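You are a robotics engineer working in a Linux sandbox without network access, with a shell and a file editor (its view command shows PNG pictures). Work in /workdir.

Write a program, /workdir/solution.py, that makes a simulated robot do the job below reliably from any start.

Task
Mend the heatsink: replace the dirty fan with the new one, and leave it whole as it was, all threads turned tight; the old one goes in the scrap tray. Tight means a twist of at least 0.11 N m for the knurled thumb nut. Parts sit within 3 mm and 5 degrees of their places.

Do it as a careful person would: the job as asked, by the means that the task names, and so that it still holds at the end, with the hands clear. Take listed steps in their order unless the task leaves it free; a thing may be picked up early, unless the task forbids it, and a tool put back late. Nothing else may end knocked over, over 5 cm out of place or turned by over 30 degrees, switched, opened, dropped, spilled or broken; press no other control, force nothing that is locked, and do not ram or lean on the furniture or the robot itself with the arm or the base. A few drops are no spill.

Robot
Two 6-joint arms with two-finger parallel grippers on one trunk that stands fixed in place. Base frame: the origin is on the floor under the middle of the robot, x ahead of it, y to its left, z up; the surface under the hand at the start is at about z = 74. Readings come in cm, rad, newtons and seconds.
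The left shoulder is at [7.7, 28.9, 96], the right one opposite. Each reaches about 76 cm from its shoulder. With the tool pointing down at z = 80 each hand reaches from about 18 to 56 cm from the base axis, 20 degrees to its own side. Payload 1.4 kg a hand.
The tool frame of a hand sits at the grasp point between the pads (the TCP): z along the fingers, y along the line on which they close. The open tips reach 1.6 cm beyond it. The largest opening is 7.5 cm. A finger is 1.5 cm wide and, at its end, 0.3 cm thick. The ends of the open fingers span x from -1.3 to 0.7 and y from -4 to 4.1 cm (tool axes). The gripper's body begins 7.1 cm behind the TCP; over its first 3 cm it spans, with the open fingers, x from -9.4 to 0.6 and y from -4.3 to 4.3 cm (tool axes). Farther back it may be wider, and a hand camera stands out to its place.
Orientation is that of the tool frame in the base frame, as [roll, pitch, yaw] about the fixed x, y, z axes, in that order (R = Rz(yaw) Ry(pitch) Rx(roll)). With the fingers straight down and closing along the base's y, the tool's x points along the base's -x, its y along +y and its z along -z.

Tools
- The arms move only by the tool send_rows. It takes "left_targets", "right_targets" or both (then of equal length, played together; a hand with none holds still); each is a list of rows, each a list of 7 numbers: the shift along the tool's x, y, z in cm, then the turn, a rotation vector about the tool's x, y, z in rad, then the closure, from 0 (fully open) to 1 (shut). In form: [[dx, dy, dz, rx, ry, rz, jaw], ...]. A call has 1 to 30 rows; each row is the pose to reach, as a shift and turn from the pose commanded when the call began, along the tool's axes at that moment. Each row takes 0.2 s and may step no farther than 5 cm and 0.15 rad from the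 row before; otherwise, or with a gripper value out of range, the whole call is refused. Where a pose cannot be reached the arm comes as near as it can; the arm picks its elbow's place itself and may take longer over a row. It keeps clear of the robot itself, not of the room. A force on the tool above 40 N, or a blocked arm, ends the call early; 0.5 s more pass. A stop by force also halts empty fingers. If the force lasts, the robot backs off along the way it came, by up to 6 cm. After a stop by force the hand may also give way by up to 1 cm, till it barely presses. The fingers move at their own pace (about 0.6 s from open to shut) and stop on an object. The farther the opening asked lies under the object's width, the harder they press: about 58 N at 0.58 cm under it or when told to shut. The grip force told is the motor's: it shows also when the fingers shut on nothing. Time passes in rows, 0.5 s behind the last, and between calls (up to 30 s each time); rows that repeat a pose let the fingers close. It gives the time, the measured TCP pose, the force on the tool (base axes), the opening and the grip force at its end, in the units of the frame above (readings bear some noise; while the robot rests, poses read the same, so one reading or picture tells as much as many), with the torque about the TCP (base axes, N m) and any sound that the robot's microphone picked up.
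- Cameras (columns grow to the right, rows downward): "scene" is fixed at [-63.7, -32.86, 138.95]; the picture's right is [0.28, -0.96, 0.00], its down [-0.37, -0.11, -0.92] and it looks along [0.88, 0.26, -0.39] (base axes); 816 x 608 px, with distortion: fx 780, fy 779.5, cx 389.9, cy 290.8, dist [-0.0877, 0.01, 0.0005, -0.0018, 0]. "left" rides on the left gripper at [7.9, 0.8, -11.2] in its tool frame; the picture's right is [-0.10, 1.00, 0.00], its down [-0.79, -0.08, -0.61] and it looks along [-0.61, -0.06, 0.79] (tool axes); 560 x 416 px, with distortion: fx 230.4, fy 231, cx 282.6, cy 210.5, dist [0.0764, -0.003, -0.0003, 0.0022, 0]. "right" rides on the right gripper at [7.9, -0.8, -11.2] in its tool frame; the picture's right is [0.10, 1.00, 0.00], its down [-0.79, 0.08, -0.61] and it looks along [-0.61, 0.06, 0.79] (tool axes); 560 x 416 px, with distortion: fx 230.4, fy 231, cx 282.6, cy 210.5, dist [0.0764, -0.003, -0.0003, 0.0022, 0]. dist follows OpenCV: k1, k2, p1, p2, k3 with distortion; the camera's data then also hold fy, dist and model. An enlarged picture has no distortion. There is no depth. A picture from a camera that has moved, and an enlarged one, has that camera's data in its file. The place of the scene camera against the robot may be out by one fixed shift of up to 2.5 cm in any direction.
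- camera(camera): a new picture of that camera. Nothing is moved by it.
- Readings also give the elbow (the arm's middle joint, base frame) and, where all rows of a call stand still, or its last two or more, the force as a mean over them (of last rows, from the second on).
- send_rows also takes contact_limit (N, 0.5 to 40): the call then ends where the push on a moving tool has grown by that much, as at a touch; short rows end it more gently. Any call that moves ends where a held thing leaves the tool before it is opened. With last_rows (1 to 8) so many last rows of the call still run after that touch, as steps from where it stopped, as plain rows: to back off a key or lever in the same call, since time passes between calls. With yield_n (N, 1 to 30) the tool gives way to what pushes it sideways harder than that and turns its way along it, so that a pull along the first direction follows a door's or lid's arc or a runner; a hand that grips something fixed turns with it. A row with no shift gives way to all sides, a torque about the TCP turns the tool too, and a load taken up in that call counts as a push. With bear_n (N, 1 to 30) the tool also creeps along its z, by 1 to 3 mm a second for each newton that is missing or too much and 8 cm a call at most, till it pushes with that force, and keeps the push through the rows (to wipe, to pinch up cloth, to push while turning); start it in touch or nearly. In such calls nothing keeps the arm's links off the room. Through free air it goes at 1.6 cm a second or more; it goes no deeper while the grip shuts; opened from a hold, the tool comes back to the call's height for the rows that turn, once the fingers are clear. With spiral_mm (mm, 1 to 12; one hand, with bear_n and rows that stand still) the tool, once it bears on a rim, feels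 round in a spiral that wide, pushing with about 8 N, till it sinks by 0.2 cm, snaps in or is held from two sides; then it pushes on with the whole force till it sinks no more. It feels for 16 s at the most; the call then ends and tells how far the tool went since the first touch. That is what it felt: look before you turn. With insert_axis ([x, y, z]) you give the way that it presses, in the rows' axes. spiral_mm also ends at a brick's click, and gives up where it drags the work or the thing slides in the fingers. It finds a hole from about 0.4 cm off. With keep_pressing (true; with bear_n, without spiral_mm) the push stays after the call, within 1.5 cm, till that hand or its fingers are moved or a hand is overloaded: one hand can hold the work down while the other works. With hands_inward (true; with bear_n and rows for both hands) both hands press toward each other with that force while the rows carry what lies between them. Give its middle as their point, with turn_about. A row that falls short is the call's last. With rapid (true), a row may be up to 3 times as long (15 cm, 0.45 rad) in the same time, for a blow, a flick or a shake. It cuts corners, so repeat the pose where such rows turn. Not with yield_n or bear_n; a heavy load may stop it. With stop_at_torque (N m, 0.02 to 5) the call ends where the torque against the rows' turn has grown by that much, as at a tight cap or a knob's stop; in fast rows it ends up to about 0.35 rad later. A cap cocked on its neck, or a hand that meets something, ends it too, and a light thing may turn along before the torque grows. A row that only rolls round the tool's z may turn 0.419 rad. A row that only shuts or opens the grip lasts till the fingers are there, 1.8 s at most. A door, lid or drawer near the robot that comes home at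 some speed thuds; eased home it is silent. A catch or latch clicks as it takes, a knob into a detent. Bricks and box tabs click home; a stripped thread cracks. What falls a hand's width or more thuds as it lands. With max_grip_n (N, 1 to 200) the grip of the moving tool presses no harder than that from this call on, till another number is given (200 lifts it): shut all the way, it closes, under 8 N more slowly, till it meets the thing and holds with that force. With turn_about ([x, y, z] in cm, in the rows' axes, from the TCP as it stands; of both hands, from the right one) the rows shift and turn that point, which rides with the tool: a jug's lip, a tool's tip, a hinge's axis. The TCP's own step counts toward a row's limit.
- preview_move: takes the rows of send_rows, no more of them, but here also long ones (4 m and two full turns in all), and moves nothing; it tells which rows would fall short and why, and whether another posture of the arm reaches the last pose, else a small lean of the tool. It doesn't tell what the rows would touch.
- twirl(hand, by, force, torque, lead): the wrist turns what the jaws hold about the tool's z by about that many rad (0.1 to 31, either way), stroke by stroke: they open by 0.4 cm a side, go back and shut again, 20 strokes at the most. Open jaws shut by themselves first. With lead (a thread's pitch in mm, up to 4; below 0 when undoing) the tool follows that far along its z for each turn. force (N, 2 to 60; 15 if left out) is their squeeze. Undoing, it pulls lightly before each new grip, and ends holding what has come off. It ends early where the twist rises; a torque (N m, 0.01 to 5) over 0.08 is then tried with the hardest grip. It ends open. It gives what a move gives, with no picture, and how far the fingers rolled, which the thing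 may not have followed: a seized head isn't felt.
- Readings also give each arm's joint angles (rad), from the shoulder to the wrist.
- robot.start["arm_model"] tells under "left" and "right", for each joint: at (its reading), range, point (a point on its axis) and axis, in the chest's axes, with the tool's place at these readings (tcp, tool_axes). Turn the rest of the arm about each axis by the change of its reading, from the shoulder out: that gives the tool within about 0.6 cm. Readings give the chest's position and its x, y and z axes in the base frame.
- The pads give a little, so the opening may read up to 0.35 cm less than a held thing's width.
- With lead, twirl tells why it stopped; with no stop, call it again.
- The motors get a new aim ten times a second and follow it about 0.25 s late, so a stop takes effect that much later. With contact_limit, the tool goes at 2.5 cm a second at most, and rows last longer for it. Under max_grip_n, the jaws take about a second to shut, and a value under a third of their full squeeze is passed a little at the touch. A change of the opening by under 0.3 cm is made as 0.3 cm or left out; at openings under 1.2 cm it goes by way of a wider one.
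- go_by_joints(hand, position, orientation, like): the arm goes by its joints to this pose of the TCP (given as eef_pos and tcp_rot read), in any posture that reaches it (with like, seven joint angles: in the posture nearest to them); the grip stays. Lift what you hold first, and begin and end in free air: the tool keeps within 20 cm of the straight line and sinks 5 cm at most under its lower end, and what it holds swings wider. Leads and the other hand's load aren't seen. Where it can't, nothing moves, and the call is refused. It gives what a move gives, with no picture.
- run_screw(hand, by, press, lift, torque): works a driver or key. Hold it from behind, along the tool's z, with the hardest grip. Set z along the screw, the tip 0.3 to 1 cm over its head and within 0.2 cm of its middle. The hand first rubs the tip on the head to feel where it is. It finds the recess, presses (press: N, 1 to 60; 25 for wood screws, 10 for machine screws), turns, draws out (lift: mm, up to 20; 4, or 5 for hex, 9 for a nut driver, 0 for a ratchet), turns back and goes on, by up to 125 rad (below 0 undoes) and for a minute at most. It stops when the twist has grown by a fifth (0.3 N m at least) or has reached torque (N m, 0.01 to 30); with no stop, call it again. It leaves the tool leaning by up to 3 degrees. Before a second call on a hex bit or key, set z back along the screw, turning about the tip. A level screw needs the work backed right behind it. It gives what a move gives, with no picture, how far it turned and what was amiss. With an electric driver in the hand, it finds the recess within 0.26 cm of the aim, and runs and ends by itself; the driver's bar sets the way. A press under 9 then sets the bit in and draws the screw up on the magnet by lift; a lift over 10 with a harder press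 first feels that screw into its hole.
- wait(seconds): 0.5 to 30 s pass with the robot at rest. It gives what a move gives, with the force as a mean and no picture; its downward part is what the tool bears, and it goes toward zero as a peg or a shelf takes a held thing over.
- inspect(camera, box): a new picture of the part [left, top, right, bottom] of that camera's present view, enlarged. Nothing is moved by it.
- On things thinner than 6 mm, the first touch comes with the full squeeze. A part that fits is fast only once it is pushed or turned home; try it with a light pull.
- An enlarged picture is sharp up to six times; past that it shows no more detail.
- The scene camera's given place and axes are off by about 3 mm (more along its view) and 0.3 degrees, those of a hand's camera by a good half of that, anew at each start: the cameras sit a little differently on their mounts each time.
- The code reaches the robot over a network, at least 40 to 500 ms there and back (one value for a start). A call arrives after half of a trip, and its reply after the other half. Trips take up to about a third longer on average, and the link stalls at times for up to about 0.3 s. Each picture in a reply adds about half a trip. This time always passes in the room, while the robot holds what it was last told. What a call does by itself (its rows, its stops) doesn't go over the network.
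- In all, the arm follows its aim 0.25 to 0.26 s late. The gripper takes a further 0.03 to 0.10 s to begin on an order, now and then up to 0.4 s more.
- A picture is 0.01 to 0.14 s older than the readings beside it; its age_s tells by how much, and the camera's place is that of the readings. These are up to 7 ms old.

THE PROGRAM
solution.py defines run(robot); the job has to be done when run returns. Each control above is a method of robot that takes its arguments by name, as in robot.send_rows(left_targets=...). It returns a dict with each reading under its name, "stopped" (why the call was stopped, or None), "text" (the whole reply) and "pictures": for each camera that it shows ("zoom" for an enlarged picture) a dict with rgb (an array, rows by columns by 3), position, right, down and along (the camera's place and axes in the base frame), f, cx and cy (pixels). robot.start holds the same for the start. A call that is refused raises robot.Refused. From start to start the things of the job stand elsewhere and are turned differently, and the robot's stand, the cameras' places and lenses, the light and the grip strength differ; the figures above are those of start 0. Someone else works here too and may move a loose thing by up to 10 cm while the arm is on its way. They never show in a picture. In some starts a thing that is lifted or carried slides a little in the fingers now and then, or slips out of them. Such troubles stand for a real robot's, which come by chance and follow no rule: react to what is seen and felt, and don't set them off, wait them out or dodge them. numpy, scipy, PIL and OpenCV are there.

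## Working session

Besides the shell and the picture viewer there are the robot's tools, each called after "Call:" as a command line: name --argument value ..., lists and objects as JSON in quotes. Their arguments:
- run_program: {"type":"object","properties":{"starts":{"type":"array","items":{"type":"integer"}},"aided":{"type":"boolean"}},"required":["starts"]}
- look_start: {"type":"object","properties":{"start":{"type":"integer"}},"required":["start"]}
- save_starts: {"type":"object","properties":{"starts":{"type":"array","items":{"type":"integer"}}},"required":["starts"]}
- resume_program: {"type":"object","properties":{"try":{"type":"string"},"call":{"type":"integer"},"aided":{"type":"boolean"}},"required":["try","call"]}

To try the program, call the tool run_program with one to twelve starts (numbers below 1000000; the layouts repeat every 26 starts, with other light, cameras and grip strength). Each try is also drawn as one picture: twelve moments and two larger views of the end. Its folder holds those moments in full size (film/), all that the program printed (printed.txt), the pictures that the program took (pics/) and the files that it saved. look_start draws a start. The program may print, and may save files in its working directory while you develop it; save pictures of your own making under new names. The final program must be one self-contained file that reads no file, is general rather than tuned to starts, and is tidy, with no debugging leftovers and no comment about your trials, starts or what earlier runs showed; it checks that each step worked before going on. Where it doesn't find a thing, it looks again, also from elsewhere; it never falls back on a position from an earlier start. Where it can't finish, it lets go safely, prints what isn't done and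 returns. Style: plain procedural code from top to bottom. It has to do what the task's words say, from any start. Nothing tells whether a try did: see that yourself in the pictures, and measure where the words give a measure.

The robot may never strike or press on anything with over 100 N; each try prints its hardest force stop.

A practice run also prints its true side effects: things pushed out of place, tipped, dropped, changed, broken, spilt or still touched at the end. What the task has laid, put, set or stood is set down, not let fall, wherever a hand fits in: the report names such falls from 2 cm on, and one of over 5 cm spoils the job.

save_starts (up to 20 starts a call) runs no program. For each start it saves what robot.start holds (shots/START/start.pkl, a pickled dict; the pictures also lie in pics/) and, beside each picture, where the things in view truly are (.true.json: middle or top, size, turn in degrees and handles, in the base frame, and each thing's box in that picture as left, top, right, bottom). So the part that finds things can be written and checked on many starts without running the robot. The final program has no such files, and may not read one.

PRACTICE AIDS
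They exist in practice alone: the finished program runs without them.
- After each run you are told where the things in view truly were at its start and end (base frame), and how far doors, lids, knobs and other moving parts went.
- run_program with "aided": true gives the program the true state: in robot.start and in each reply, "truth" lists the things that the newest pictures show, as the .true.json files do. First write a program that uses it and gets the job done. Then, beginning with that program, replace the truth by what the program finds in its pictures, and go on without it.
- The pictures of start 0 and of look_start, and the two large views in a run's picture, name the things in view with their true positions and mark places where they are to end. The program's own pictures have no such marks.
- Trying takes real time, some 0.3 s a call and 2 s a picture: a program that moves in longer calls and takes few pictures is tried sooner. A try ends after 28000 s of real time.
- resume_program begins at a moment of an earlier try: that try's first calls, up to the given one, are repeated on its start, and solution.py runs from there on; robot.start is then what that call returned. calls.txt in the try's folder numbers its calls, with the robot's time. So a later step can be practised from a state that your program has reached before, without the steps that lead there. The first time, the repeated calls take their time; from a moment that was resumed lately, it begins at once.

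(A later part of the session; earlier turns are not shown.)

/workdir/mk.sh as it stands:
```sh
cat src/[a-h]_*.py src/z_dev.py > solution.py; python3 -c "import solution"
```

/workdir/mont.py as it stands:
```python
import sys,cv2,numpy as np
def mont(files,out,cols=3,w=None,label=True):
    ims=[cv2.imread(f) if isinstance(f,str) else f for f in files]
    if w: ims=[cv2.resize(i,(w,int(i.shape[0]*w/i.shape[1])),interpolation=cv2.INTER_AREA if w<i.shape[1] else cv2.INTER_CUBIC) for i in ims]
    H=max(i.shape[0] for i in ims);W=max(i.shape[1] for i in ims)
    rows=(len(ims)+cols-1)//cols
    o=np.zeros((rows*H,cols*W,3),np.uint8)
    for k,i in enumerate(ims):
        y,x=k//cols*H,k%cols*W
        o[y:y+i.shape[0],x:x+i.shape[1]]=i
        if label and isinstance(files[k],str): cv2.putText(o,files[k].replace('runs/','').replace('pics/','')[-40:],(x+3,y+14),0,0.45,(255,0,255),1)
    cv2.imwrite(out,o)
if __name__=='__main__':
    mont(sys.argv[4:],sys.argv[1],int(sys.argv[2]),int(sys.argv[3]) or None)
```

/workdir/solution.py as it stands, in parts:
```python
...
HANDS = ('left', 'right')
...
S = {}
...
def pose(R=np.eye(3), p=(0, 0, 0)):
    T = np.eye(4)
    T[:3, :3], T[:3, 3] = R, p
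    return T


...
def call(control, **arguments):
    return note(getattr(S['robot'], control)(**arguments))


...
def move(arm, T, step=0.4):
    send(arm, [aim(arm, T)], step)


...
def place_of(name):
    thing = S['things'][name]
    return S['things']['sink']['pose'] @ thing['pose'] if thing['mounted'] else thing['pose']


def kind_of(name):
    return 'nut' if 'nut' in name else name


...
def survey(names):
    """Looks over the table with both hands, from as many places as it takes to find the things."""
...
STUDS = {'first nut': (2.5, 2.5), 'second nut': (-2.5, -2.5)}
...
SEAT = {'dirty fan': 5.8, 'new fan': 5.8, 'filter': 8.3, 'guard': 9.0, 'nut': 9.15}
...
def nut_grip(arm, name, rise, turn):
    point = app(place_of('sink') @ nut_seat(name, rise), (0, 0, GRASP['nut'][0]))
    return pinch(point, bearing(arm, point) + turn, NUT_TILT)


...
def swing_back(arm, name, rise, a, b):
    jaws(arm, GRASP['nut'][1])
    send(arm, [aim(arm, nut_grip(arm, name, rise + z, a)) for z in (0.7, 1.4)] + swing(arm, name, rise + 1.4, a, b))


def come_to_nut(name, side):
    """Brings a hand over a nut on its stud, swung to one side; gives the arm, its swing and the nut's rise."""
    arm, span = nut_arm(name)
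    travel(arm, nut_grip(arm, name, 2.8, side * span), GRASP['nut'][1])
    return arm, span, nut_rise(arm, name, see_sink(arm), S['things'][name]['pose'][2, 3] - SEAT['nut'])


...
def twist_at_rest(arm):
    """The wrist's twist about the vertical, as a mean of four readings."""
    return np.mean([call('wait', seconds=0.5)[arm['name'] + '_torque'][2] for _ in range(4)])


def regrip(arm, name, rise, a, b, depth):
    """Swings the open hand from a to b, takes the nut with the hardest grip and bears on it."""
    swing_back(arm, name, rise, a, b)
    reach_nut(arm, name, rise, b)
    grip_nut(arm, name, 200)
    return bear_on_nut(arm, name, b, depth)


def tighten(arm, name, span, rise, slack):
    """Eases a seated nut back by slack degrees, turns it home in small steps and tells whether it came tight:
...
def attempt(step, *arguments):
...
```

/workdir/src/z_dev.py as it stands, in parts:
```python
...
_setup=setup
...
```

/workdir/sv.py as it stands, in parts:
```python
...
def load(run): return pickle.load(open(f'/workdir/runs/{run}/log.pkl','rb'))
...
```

View /workdir/runs/091_start408/film.png

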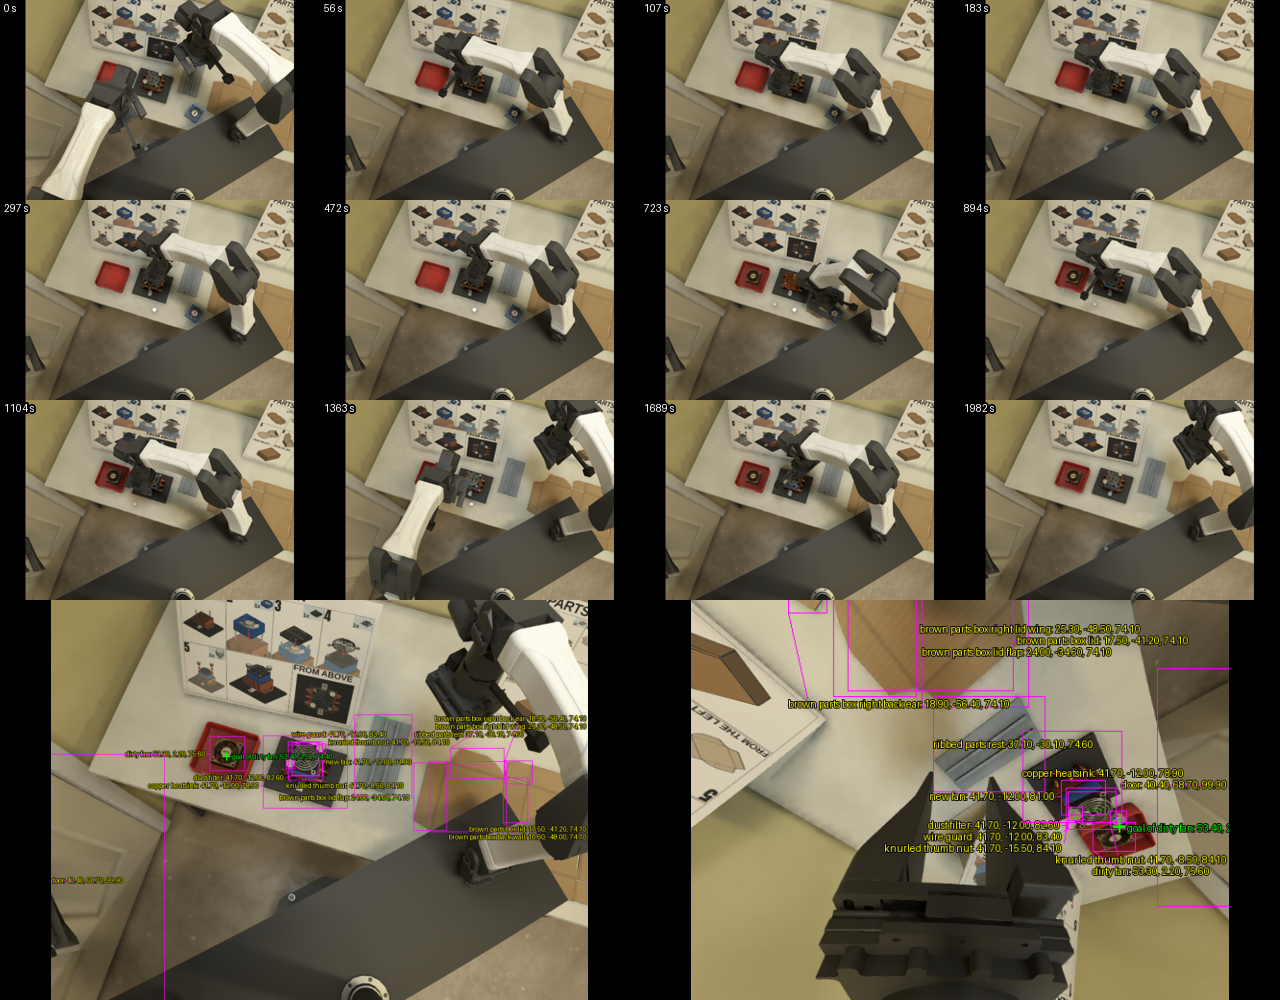

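```bash
cd /workdir; sed -n 1,95p src/g_nuts.py; grep -n -A22 "^def note\b\|^def note(" src/d_arm.py; grep -n -A16 "^def call" src/d_arm.py; tail -12 runs/091_start408/calls.txt; grep -n -A14 "^def stack_outline" src/*.py
```

```text
# ---------------------------------------------------------------- the thumb nuts
# A nut is turned in strokes of the whole hand, which leans so that the wrist stays over the stud.
# A stroke runs from a swing (in degrees) to one side of the arm's bearing to as much on the other.

SWINGS = (100, 85, 70, 55, 40)
PITCH = 0.07
FREE_RISE = 0.42
TIGHT = 0.11


def nut_seat(name, rise=0.0):
    return pose(p=(*STUDS[name], SEAT['nut'] + rise))


def nut_grip(arm, name, rise, turn):
    point = app(place_of('sink') @ nut_seat(name, rise), (0, 0, GRASP['nut'][0]))
    return pinch(point, bearing(arm, point) + turn, NUT_TILT)


def nut_arm(name):
    """The arm that turns a nut on its stud most easily, ready for work, and its swing."""
    def cost(arm, span):
        return sum(effort(arm, nut_grip(arm, name, 0, a), 3.6, ('sink',), 3) for a in (-span, 0, span)) - span / 5

    use(min(((S[hand], span) for hand in HANDS for span in SWINGS), key=lambda item: cost(*item))[0])
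    return min(((S[hand], span) for hand in HANDS for span in SWINGS if S[hand]['trained']),
               key=lambda item: cost(*item))


def swing(arm, name, rise, a, b):
    turns = np.linspace(a, b, int(abs(b - a) / 7.8) + 2)[1:]
    return [aim(arm, nut_grip(arm, name, rise, turn)) for turn in turns]


def nut_rise(arm, name, raw, guess):
    """How far the nut stands above its seat, from where the line of sight to it passes the stud."""
    seat = place_of('sink') @ nut_seat(name)
    seen = sight_of(arm, name, up(seat, guess), (0.3, 0.3, 0.05, 0.003, 0.003, 0.001), 0.6, raw)
    if seen is not None:
        eye, top = app(inv(seat), [S['picture']['camera'][:3, 3], app(seen, (0, 0, 1.5))])
        ray = top - eye
        nearest = eye - ray * (eye[:2] @ ray[:2]) / (ray[:2] @ ray[:2])
        DBG['rise'] = nearest - [0, 0, 1.5]
        if norm(nearest[:2]) < 0.25 and -0.3 < nearest[2] - 1.5 < FREE_RISE + 0.3:
            return nearest[2] - 1.5
    S['things'][name]['sure'] = False
    raise RuntimeError('the %s does not show on its stud' % name)


def reach_nut(arm, name, rise, turn):
    """Lowers the open fingers round the nut on its stud; gives how far it stands above its seat."""
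    send(arm, [aim(arm, nut_grip(arm, name, rise + z, turn)) for z in (1.0, 0.6, 0.3, 0.1, 0.1)])
    rise = nut_rise(arm, name, see_sink(arm), rise)
    remember(name, place_of('sink') @ nut_seat(name, rise), mounted=True)
    settle(arm, nut_grip(arm, name, rise, turn), 0.13)
    return rise


def grip_nut(arm, name, force):
    jaws(arm, 0, force)
    if not holds(arm, name):
        raise RuntimeError('the fingers did not close on the %s' % name)


def bear_on_nut(arm, name, turn, depth):
    """Bears on the nut in the fingers, lest the heatsink turn with it; gives the rise that keeps up the push."""
    low = where(arm)[2, 3] - nut_grip(arm, name, 0, turn)[2, 3] - depth
    move(arm, nut_grip(arm, name, low, turn))
    return low


def swing_back(arm, name, rise, a, b):
    jaws(arm, GRASP['nut'][1])
    send(arm, [aim(arm, nut_grip(arm, name, rise + z, a)) for z in (0.7, 1.4)] + swing(arm, name, rise + 1.4, a, b))


def come_to_nut(name, side):
    """Brings a hand over a nut on its stud, swung to one side; gives the arm, its swing and the nut's rise."""
    arm, span = nut_arm(name)
    travel(arm, nut_grip(arm, name, 2.8, side * span), GRASP['nut'][1])
    return arm, span, nut_rise(arm, name, see_sink(arm), S['things'][name]['pose'][2, 3] - SEAT['nut'])


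def height_over_sink(arm):
    sight = sink_in(arm, snap_sink(arm))
    return app(inv(sight[0]) @ where(arm), (0, 0, 0))[2] if sight else np.nan


def comes_away(arm, raised):
    """Whether the hand, with its fingers shut on a nut, follows a light pull up to the raised pose."""
    low = height_over_sink(arm)
    move(arm, raised, 0.2)
    gain = height_over_sink(arm) - low
32:def note(reply):
33-    for hand in HANDS:
34-        if hand + '_tcp_rot' in reply:
35-            S[hand].update(read=reading(reply, hand), joints=np.array(reply[hand + '_joint angles'])[JOINTS],
36-                           opening=reply[hand + '_opening'])
37-    return reply
38-
39-
40-def call(control, **arguments):
41-    return note(getattr(S['robot'], control)(**arguments))
42-
43-
44-def chain(arm, joints):
45-    """Tool pose, Jacobian, joint axes and points on them at these joint angles."""
46-    model, T, axes, points = arm['model'], pose(p=(0, 0, 96)), [], []
47-    for i, angle in zip(JOINTS, joints):
48-        axis, point = unit(np.array(model['axis'][i])), np.array(model['point'][i])
49-        axes.append(T[:3, :3] @ axis)
50-        points.append(app(T, point))
51-        R = rotv(axis * (angle - model['at'][i]))
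52-        T = T @ pose(R, point - R @ point)
53-    T, axes, points = T @ rigid(model['tool_axes'], model['tcp']), np.array(axes), np.array(points)
54-    return T, np.vstack([np.cross(axes, T[:3, 3] - points).T, axes.T]), axes, points
40:def call(control, **arguments):
41-    return note(getattr(S['robot'], control)(**arguments))
42-
43-
44-def chain(arm, joints):
45-    """Tool pose, Jacobian, joint axes and points on them at these joint angles."""
46-    model, T, axes, points = arm['model'], pose(p=(0, 0, 96)), [], []
47-    for i, angle in zip(JOINTS, joints):
48-        axis, point = unit(np.array(model['axis'][i])), np.array(model['point'][i])
49-        axes.append(T[:3, :3] @ axis)
50-        points.append(app(T, point))
51-        R = rotv(axis * (angle - model['at'][i]))
52-        T = T @ pose(R, point - R @ point)
53-    T, axes, points = T @ rigid(model['tool_axes'], model['tcp']), np.array(axes), np.array(points)
54-    return T, np.vstack([np.cross(axes, T[:3, 3] - points).T, axes.T]), axes, points
55-
56-
1086 1960.7 s send_rows
1087 1961.9 s wait
1088 1963.0 s wait
1089 1964.2 s wait
1090 1965.3 s wait
1091 1966.4 s send_rows
1092 1971.8 s send_rows
1093 1972.9 s wait
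1094 1974.8 s send_rows
1095 1976.0 s wait
1096 1977.0 s send_rows
1097 1982.2 s send_rows
src/e_look.py:54:def stack_outline(eye):
src/e_look.py-55-    """The plate, with few points on its shadowy near edges, and whatever is uppermost on the studs."""
src/e_look.py-56-    plate = sink_outline(eye)
src/e_look.py-57-    layers = ('guard', 'filter', 'dirty fan', 'new fan')
src/e_look.py-58-    top = next((name for name in layers if name in S['things'] and seated(name)), None)
src/e_look.py-59-    if top:
src/e_look.py-60-        upper = OUTLINE[top](eye - [0, 0, SEAT[top]])
src/e_look.py-61-        upper[:, 2] += SEAT[top]
src/e_look.py-62-    else:
src/e_look.py-63-        upper = np.vstack([line((x, y, 6.3), (x, y, 9.6), (1, 0, 0), 0, 30, 0.2) for x, y in STUDS.values()])
src/e_look.py-64-    return np.vstack([plate[plate[:, 2] > 0.5], plate[plate[:, 2] < 0.5][::5], upper])
src/e_look.py-65-
src/e_look.py-66-
src/e_look.py-67-def sink_in(arm, raw, radius=0):
src/e_look.py-68-    """The heatsink's pose and the fit's information in a picture, or None.
```

Call:
save_starts --starts '[408]'

```text
shots/408: start.pkl, pics/000_scene.true.json, pics/000_right.true.json, pics/000_left.true.json
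```

```bash
cd /workdir; cat > mkprobe.py <<'E'
# python3 mkprobe.py START : a probe that measures the nuts' twist at the end of a try
import sys,pickle,zlib,base64,os,numpy as np
os.system('sh mk.sh')
st=pickle.load(open('shots/%s/start.pkl'%sys.argv[1],'rb'))
for p in st['pictures'].values(): p['rgb']=np.zeros_like(p['rgb'])
s='START=%r\n'%base64.b64encode(zlib.compress(pickle.dumps(st))).decode()
s+='''
def true_yaw(arm):
    t=call('inspect',camera=arm['name'],box=[200,100,360,260])['truth']
    t=t if isinstance(t,list) else t.get('things') or list(t.values())[0]
    t=t if isinstance(t,list) else t['things']
    n=[x for x in t if 'nut' in x['name'] and np.hypot(*(np.array(x['centre'][:2])-arm['read'][:2,3]))<3.2]
    return '%d'%n[0]['yaw'] if n else '?'
def _run(robot):
    class R: pass
    r=R(); r.start=pickle.loads(__import__('zlib').decompress(__import__('base64').b64decode(START)))
    _setup(r); S['robot']=robot; S['tries']=0
    call('wait',seconds=0.5)
    for h in HANDS: S[h]['command']=S[h]['read']; S[h]['width']=S[h]['opening']
    for name in ('new fan','filter','guard',*STUDS):
        S['things'][name]=dict(pose=pose(p=(*STUDS.get(name,(0,0)),SEAT[kind_of(name)])),mounted=True,sure=True)
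    survey(['sink','rest','tray'])
    def probe(name):
        arm,span,rise=come_to_nut(name,1)
        low,turn=regrip(arm,name,rise,span,span,0.25),span
        out=['%d@%s'%(round(100*twist_at_rest(arm)),true_yaw(arm))]
        for k in range(14):
            turn-=3; move(arm,nut_grip(arm,name,low,turn)); t=twist_at_rest(arm)
            out.append('%d@%s'%(round(100*t),true_yaw(arm)))
            if t>.23: break
        print(name,place_of(name)[:2,3],arm['name'],'onward, twist in 0.01 Nm @ true yaw:',' '.join(out))
        swing_back(arm,name,rise,turn,span)
        tighten(arm,name,span,rise,130); print(NOTES[-1])
    attempt(probe,'second nut')
'''
open('solution.py','a').write(s)
E
python3 mkprobe.py 408; python3 -c "import solution"
```

```text
(no output)
```

Call:
resume_program --try "091_start408" --call 1097 --aided true

```text
start 408: the program ran to its end; ended at 2251 s after 230 calls; force stops 0; side effects: none; picture: runs/093_start408/film.png
truly, at the start (base frame, cm): new fan middle [21.6, -22.0, 75.2], turned 116.0 degrees; dust filter middle [41.7, -12.0, 82.6], turned -135.0 degrees; wire guard middle [41.7, -12.0, 83.4], turned -135.0 degrees; knurled thumb nut middle [41.7, -8.5, 84.1], turned -135.0 degrees; knurled thumb nut middle [41.7, -15.6, 84.1], turned -135.0 degrees; dirty fan middle [41.7, -12.0, 81.0], turned -135.0 degrees; cool scrap top [53.4, 2.5, 74.4], turned -135.0 degrees; ribbed parts rest middle [37.1, -30.1, 74.6], turned -135.0 degrees; brown parts box lid flap middle [24.0, -34.6, 74.1], turned to 0.0 degrees (shut 90.0, open 0.0); copper heatsink middle [41.7, -12.0, 78.9], turned -135.0 degrees; brown parts box lid middle [17.5, -41.2, 74.1], turned to 0.0 degrees (shut 90.0, open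 0.0); scrap tray middle [53.4, 2.5, 75.7], turned -135.0 degrees; brown parts box right lid wing middle [25.3, -48.5, 74.1], turned to 0.0 degrees (shut 90.0, open 0.0); leaflet middle [66.5, -17.1, 87.3], turned -131.0 degrees; brown parts box back wall middle [10.6, -48.0, 74.1], turned to -0.0 degrees (shut 90.0, open 0.0); brown parts box right back ear middle [18.9, -56.4, 74.1], turned to 0.0 degrees (shut 90.0, open 0.0)
truly, at the end (base frame, cm): new fan middle [41.7, -12.0, 81.0], turned -135.0 degrees; dust filter middle [41.7, -12.0, 82.6], turned 135.0 degrees; wire guard middle [41.7, -12.0, 83.4], turned -135.0 degrees; knurled thumb nut middle [41.7, -8.5, 84.1], turned -147.0 degrees; knurled thumb nut middle [41.7, -15.5, 84.1], turned 47.0 degrees; dirty fan middle [53.3, 2.2, 75.6], turned -135.0 degrees; cool scrap top [53.4, 2.5, 74.4], turned -135.0 degrees; copper heatsink middle [41.7, -12.0, 78.9], turned -135.0 degrees; ribbed parts rest middle [37.1, -30.1, 74.6], turned -135.0 degrees; leaflet middle [66.5, -17.1, 87.3], turned -131.0 degrees; scrap tray middle [53.4, 2.5, 75.7], turned -135.0 degrees; brown parts box lid flap middle [24.0, -34.6, 74.1], turned to 0.0 degrees (shut 90.0, open 0.0); door middle [40.4, 68.7, 99.9], turned to 0.0 degrees (shut 0.0, open 100.0); brown parts box lid middle [17.5, -41.2, 74.1], turned to 0.0 degrees (shut 90.0, open 0.0); brown parts box left lid wing middle [10.2, -33.4, 74.1], turned to 0.0 degrees (shut 90.0, open 0.0)
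truly, parts that move: brown parts box lid flap turns from 90 (shut) to 0 (open) degrees: 0 at the start, 0 to 0 on the way, 0 at the end; brown parts box lid turns from 90 (shut) to 0 (open) degrees: 0 at the start, 0 to 0 on the way, 0 at the end; brown parts box right lid wing turns from 90 (shut) to 0 (open) degrees: 0 at the start, 0 to 0 on the way, 0 at the end; brown parts box back wall turns from 90 (shut) to 0 (open) degrees: -0 at the start, -0 to -0 on the way, -0 at the end; brown parts box right back ear turns from 90 (shut) to 0 (open) degrees: 0 at the start, 0 to 0 on the way, 0 at the end; door turns from 0 (shut) to 100 (open) degrees: 0 at the start, 0 to 0 on the way, 0 at the end; brown parts box left side turns from 90 (shut) to 0 (open) degrees: 0 at the start, 0 to 0 on the way, 0 at the end; brown parts box left lid wing turns from 90 (shut) to 0 (open) degrees: 0 at the start, 0 to 0 on the way, 0 at the end
second nut [ 41.54 -16.24] right onward, twist in 0.01 Nm @ true yaw: 3@26 17@25 18@24 17@23 16@23 11@23 8@22 10@22 16@22 21@21 17@20 19@17 21@15 24@13
[228]   twist 0.01 True 2@88 -1 -1 0 2 3 2 2 2@133 5 3 6 10 10 14@167 15@173 17@178
```

```bash
cd /workdir; cp solution.py old/probe408.py; cp old/final_ctx17.py solution.py; md5sum solution.py
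```

```text
2a87351695f0054e976f0bd9b9995b2f  solution.py
```

```bash
cd /workdir; md5sum solution.py old/final_ctx17.py runs/091_start402/solution.py runs/091_start424/solution.py; grep -nE "DBG|open\(|pickle|truth|imwrite" solution.py | head; head -32 solution.py; python3 - <<'E'
import cv2,glob,numpy as np
from mont import mont
ims=[]
for d in sorted(glob.glob('runs/091_start*')):
    im=cv2.imread(d+'/film.png'); h,w=im.shape[:2]
    fs=sorted(glob.glob(d+'/film/*.png'))
    t=cv2.imread([f for f in fs][11]) if len(fs)>=12 else im[400:600,960:]
    t=cv2.resize(t,(490,365)); cv2.putText(t,d[-3:],(4,24),0,.8,(0,255,255),2); ims.append(t)
mont(ims,'m1.png',4); print(fs)
E
```

```text
2a87351695f0054e976f0bd9b9995b2f  solution.py
2a87351695f0054e976f0bd9b9995b2f  old/final_ctx17.py
2a87351695f0054e976f0bd9b9995b2f  runs/091_start402/solution.py
2a87351695f0054e976f0bd9b9995b2f  runs/091_start424/solution.py
"""Replaces the dirty fan of a heatsink.

The hand cameras find the things by fitting their outlines to the pictures. The two thumb nuts, the guard,
the filter and the dirty fan come off; the fan goes in the scrap tray; the new fan and the other parts go
on, and the nuts are turned tight. Every step is checked by sight or feel, and a step that fails raises
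RuntimeError and is tried again from what the cameras then show.

Lengths are in cm; poses are 4 x 4 matrices.
"""
import cv2
import numpy as np
from scipy.spatial.transform import Rotation

rad = np.radians
TABLE = 74.0
# The arms stand on a shelf that overhangs the table.
SHELF_FRONT, SHELF_UNDERSIDE, SHELF_TOP = 16, TABLE + 6, TABLE + 12
HANDS = ('left', 'right')
SQUARE = (0, 90, 180, 270)
# The map of the table is a square of cells.
MAP_MIDDLE, MAP_RADIUS, MAP_CELL = np.array([42, 0, TABLE]), 34, 0.5
MAP_PLACES = MAP_MIDDLE + np.moveaxis(np.mgrid[-68:69, -68:69, 0:1][..., 0], 0, -1) * MAP_CELL
# What is known of the arms and the things.
S = {}


# ---------------------------------------------------------------- poses

def pose(R=np.eye(3), p=(0, 0, 0)):
    T = np.eye(4)
    T[:3, :3], T[:3, 3] = R, p
    return T
['runs/091_start424/film/00_0s.png', 'runs/091_start424/film/01_56s.png', 'runs/091_start424/film/02_112s.png', 'runs/091_start424/film/03_160s.png', 'runs/091_start424/film/04_250s.png', 'runs/091_start424/film/05_398s.png', 'runs/091_start424/film/06_629s.png', 'runs/091_start424/film/07_820s.png', 'runs/091_start424/film/08_1012s.png', 'runs/091_start424/film/09_1182s.png', 'runs/091_start424/film/10_1456s.png', 'runs/091_start424/film/11_1773s.png']
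```

View /workdir/m1.png

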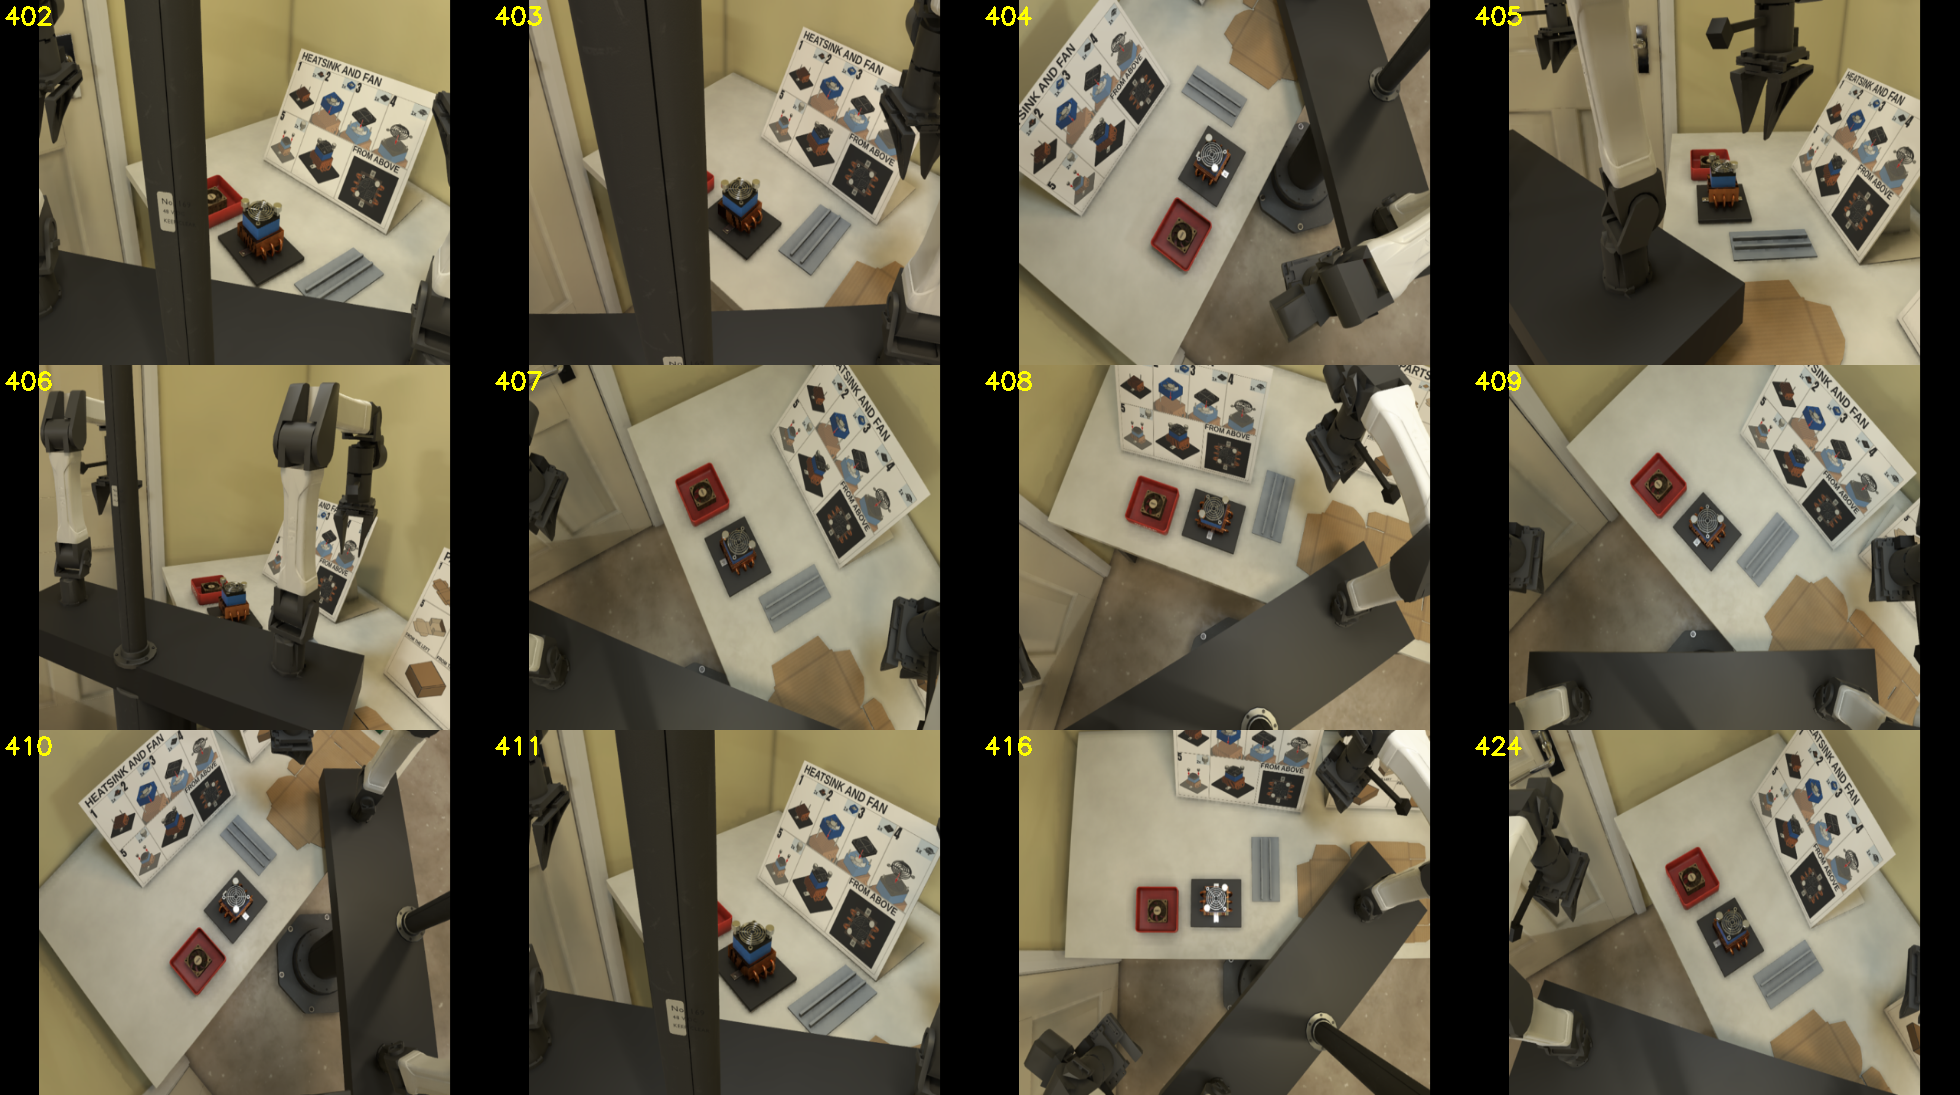

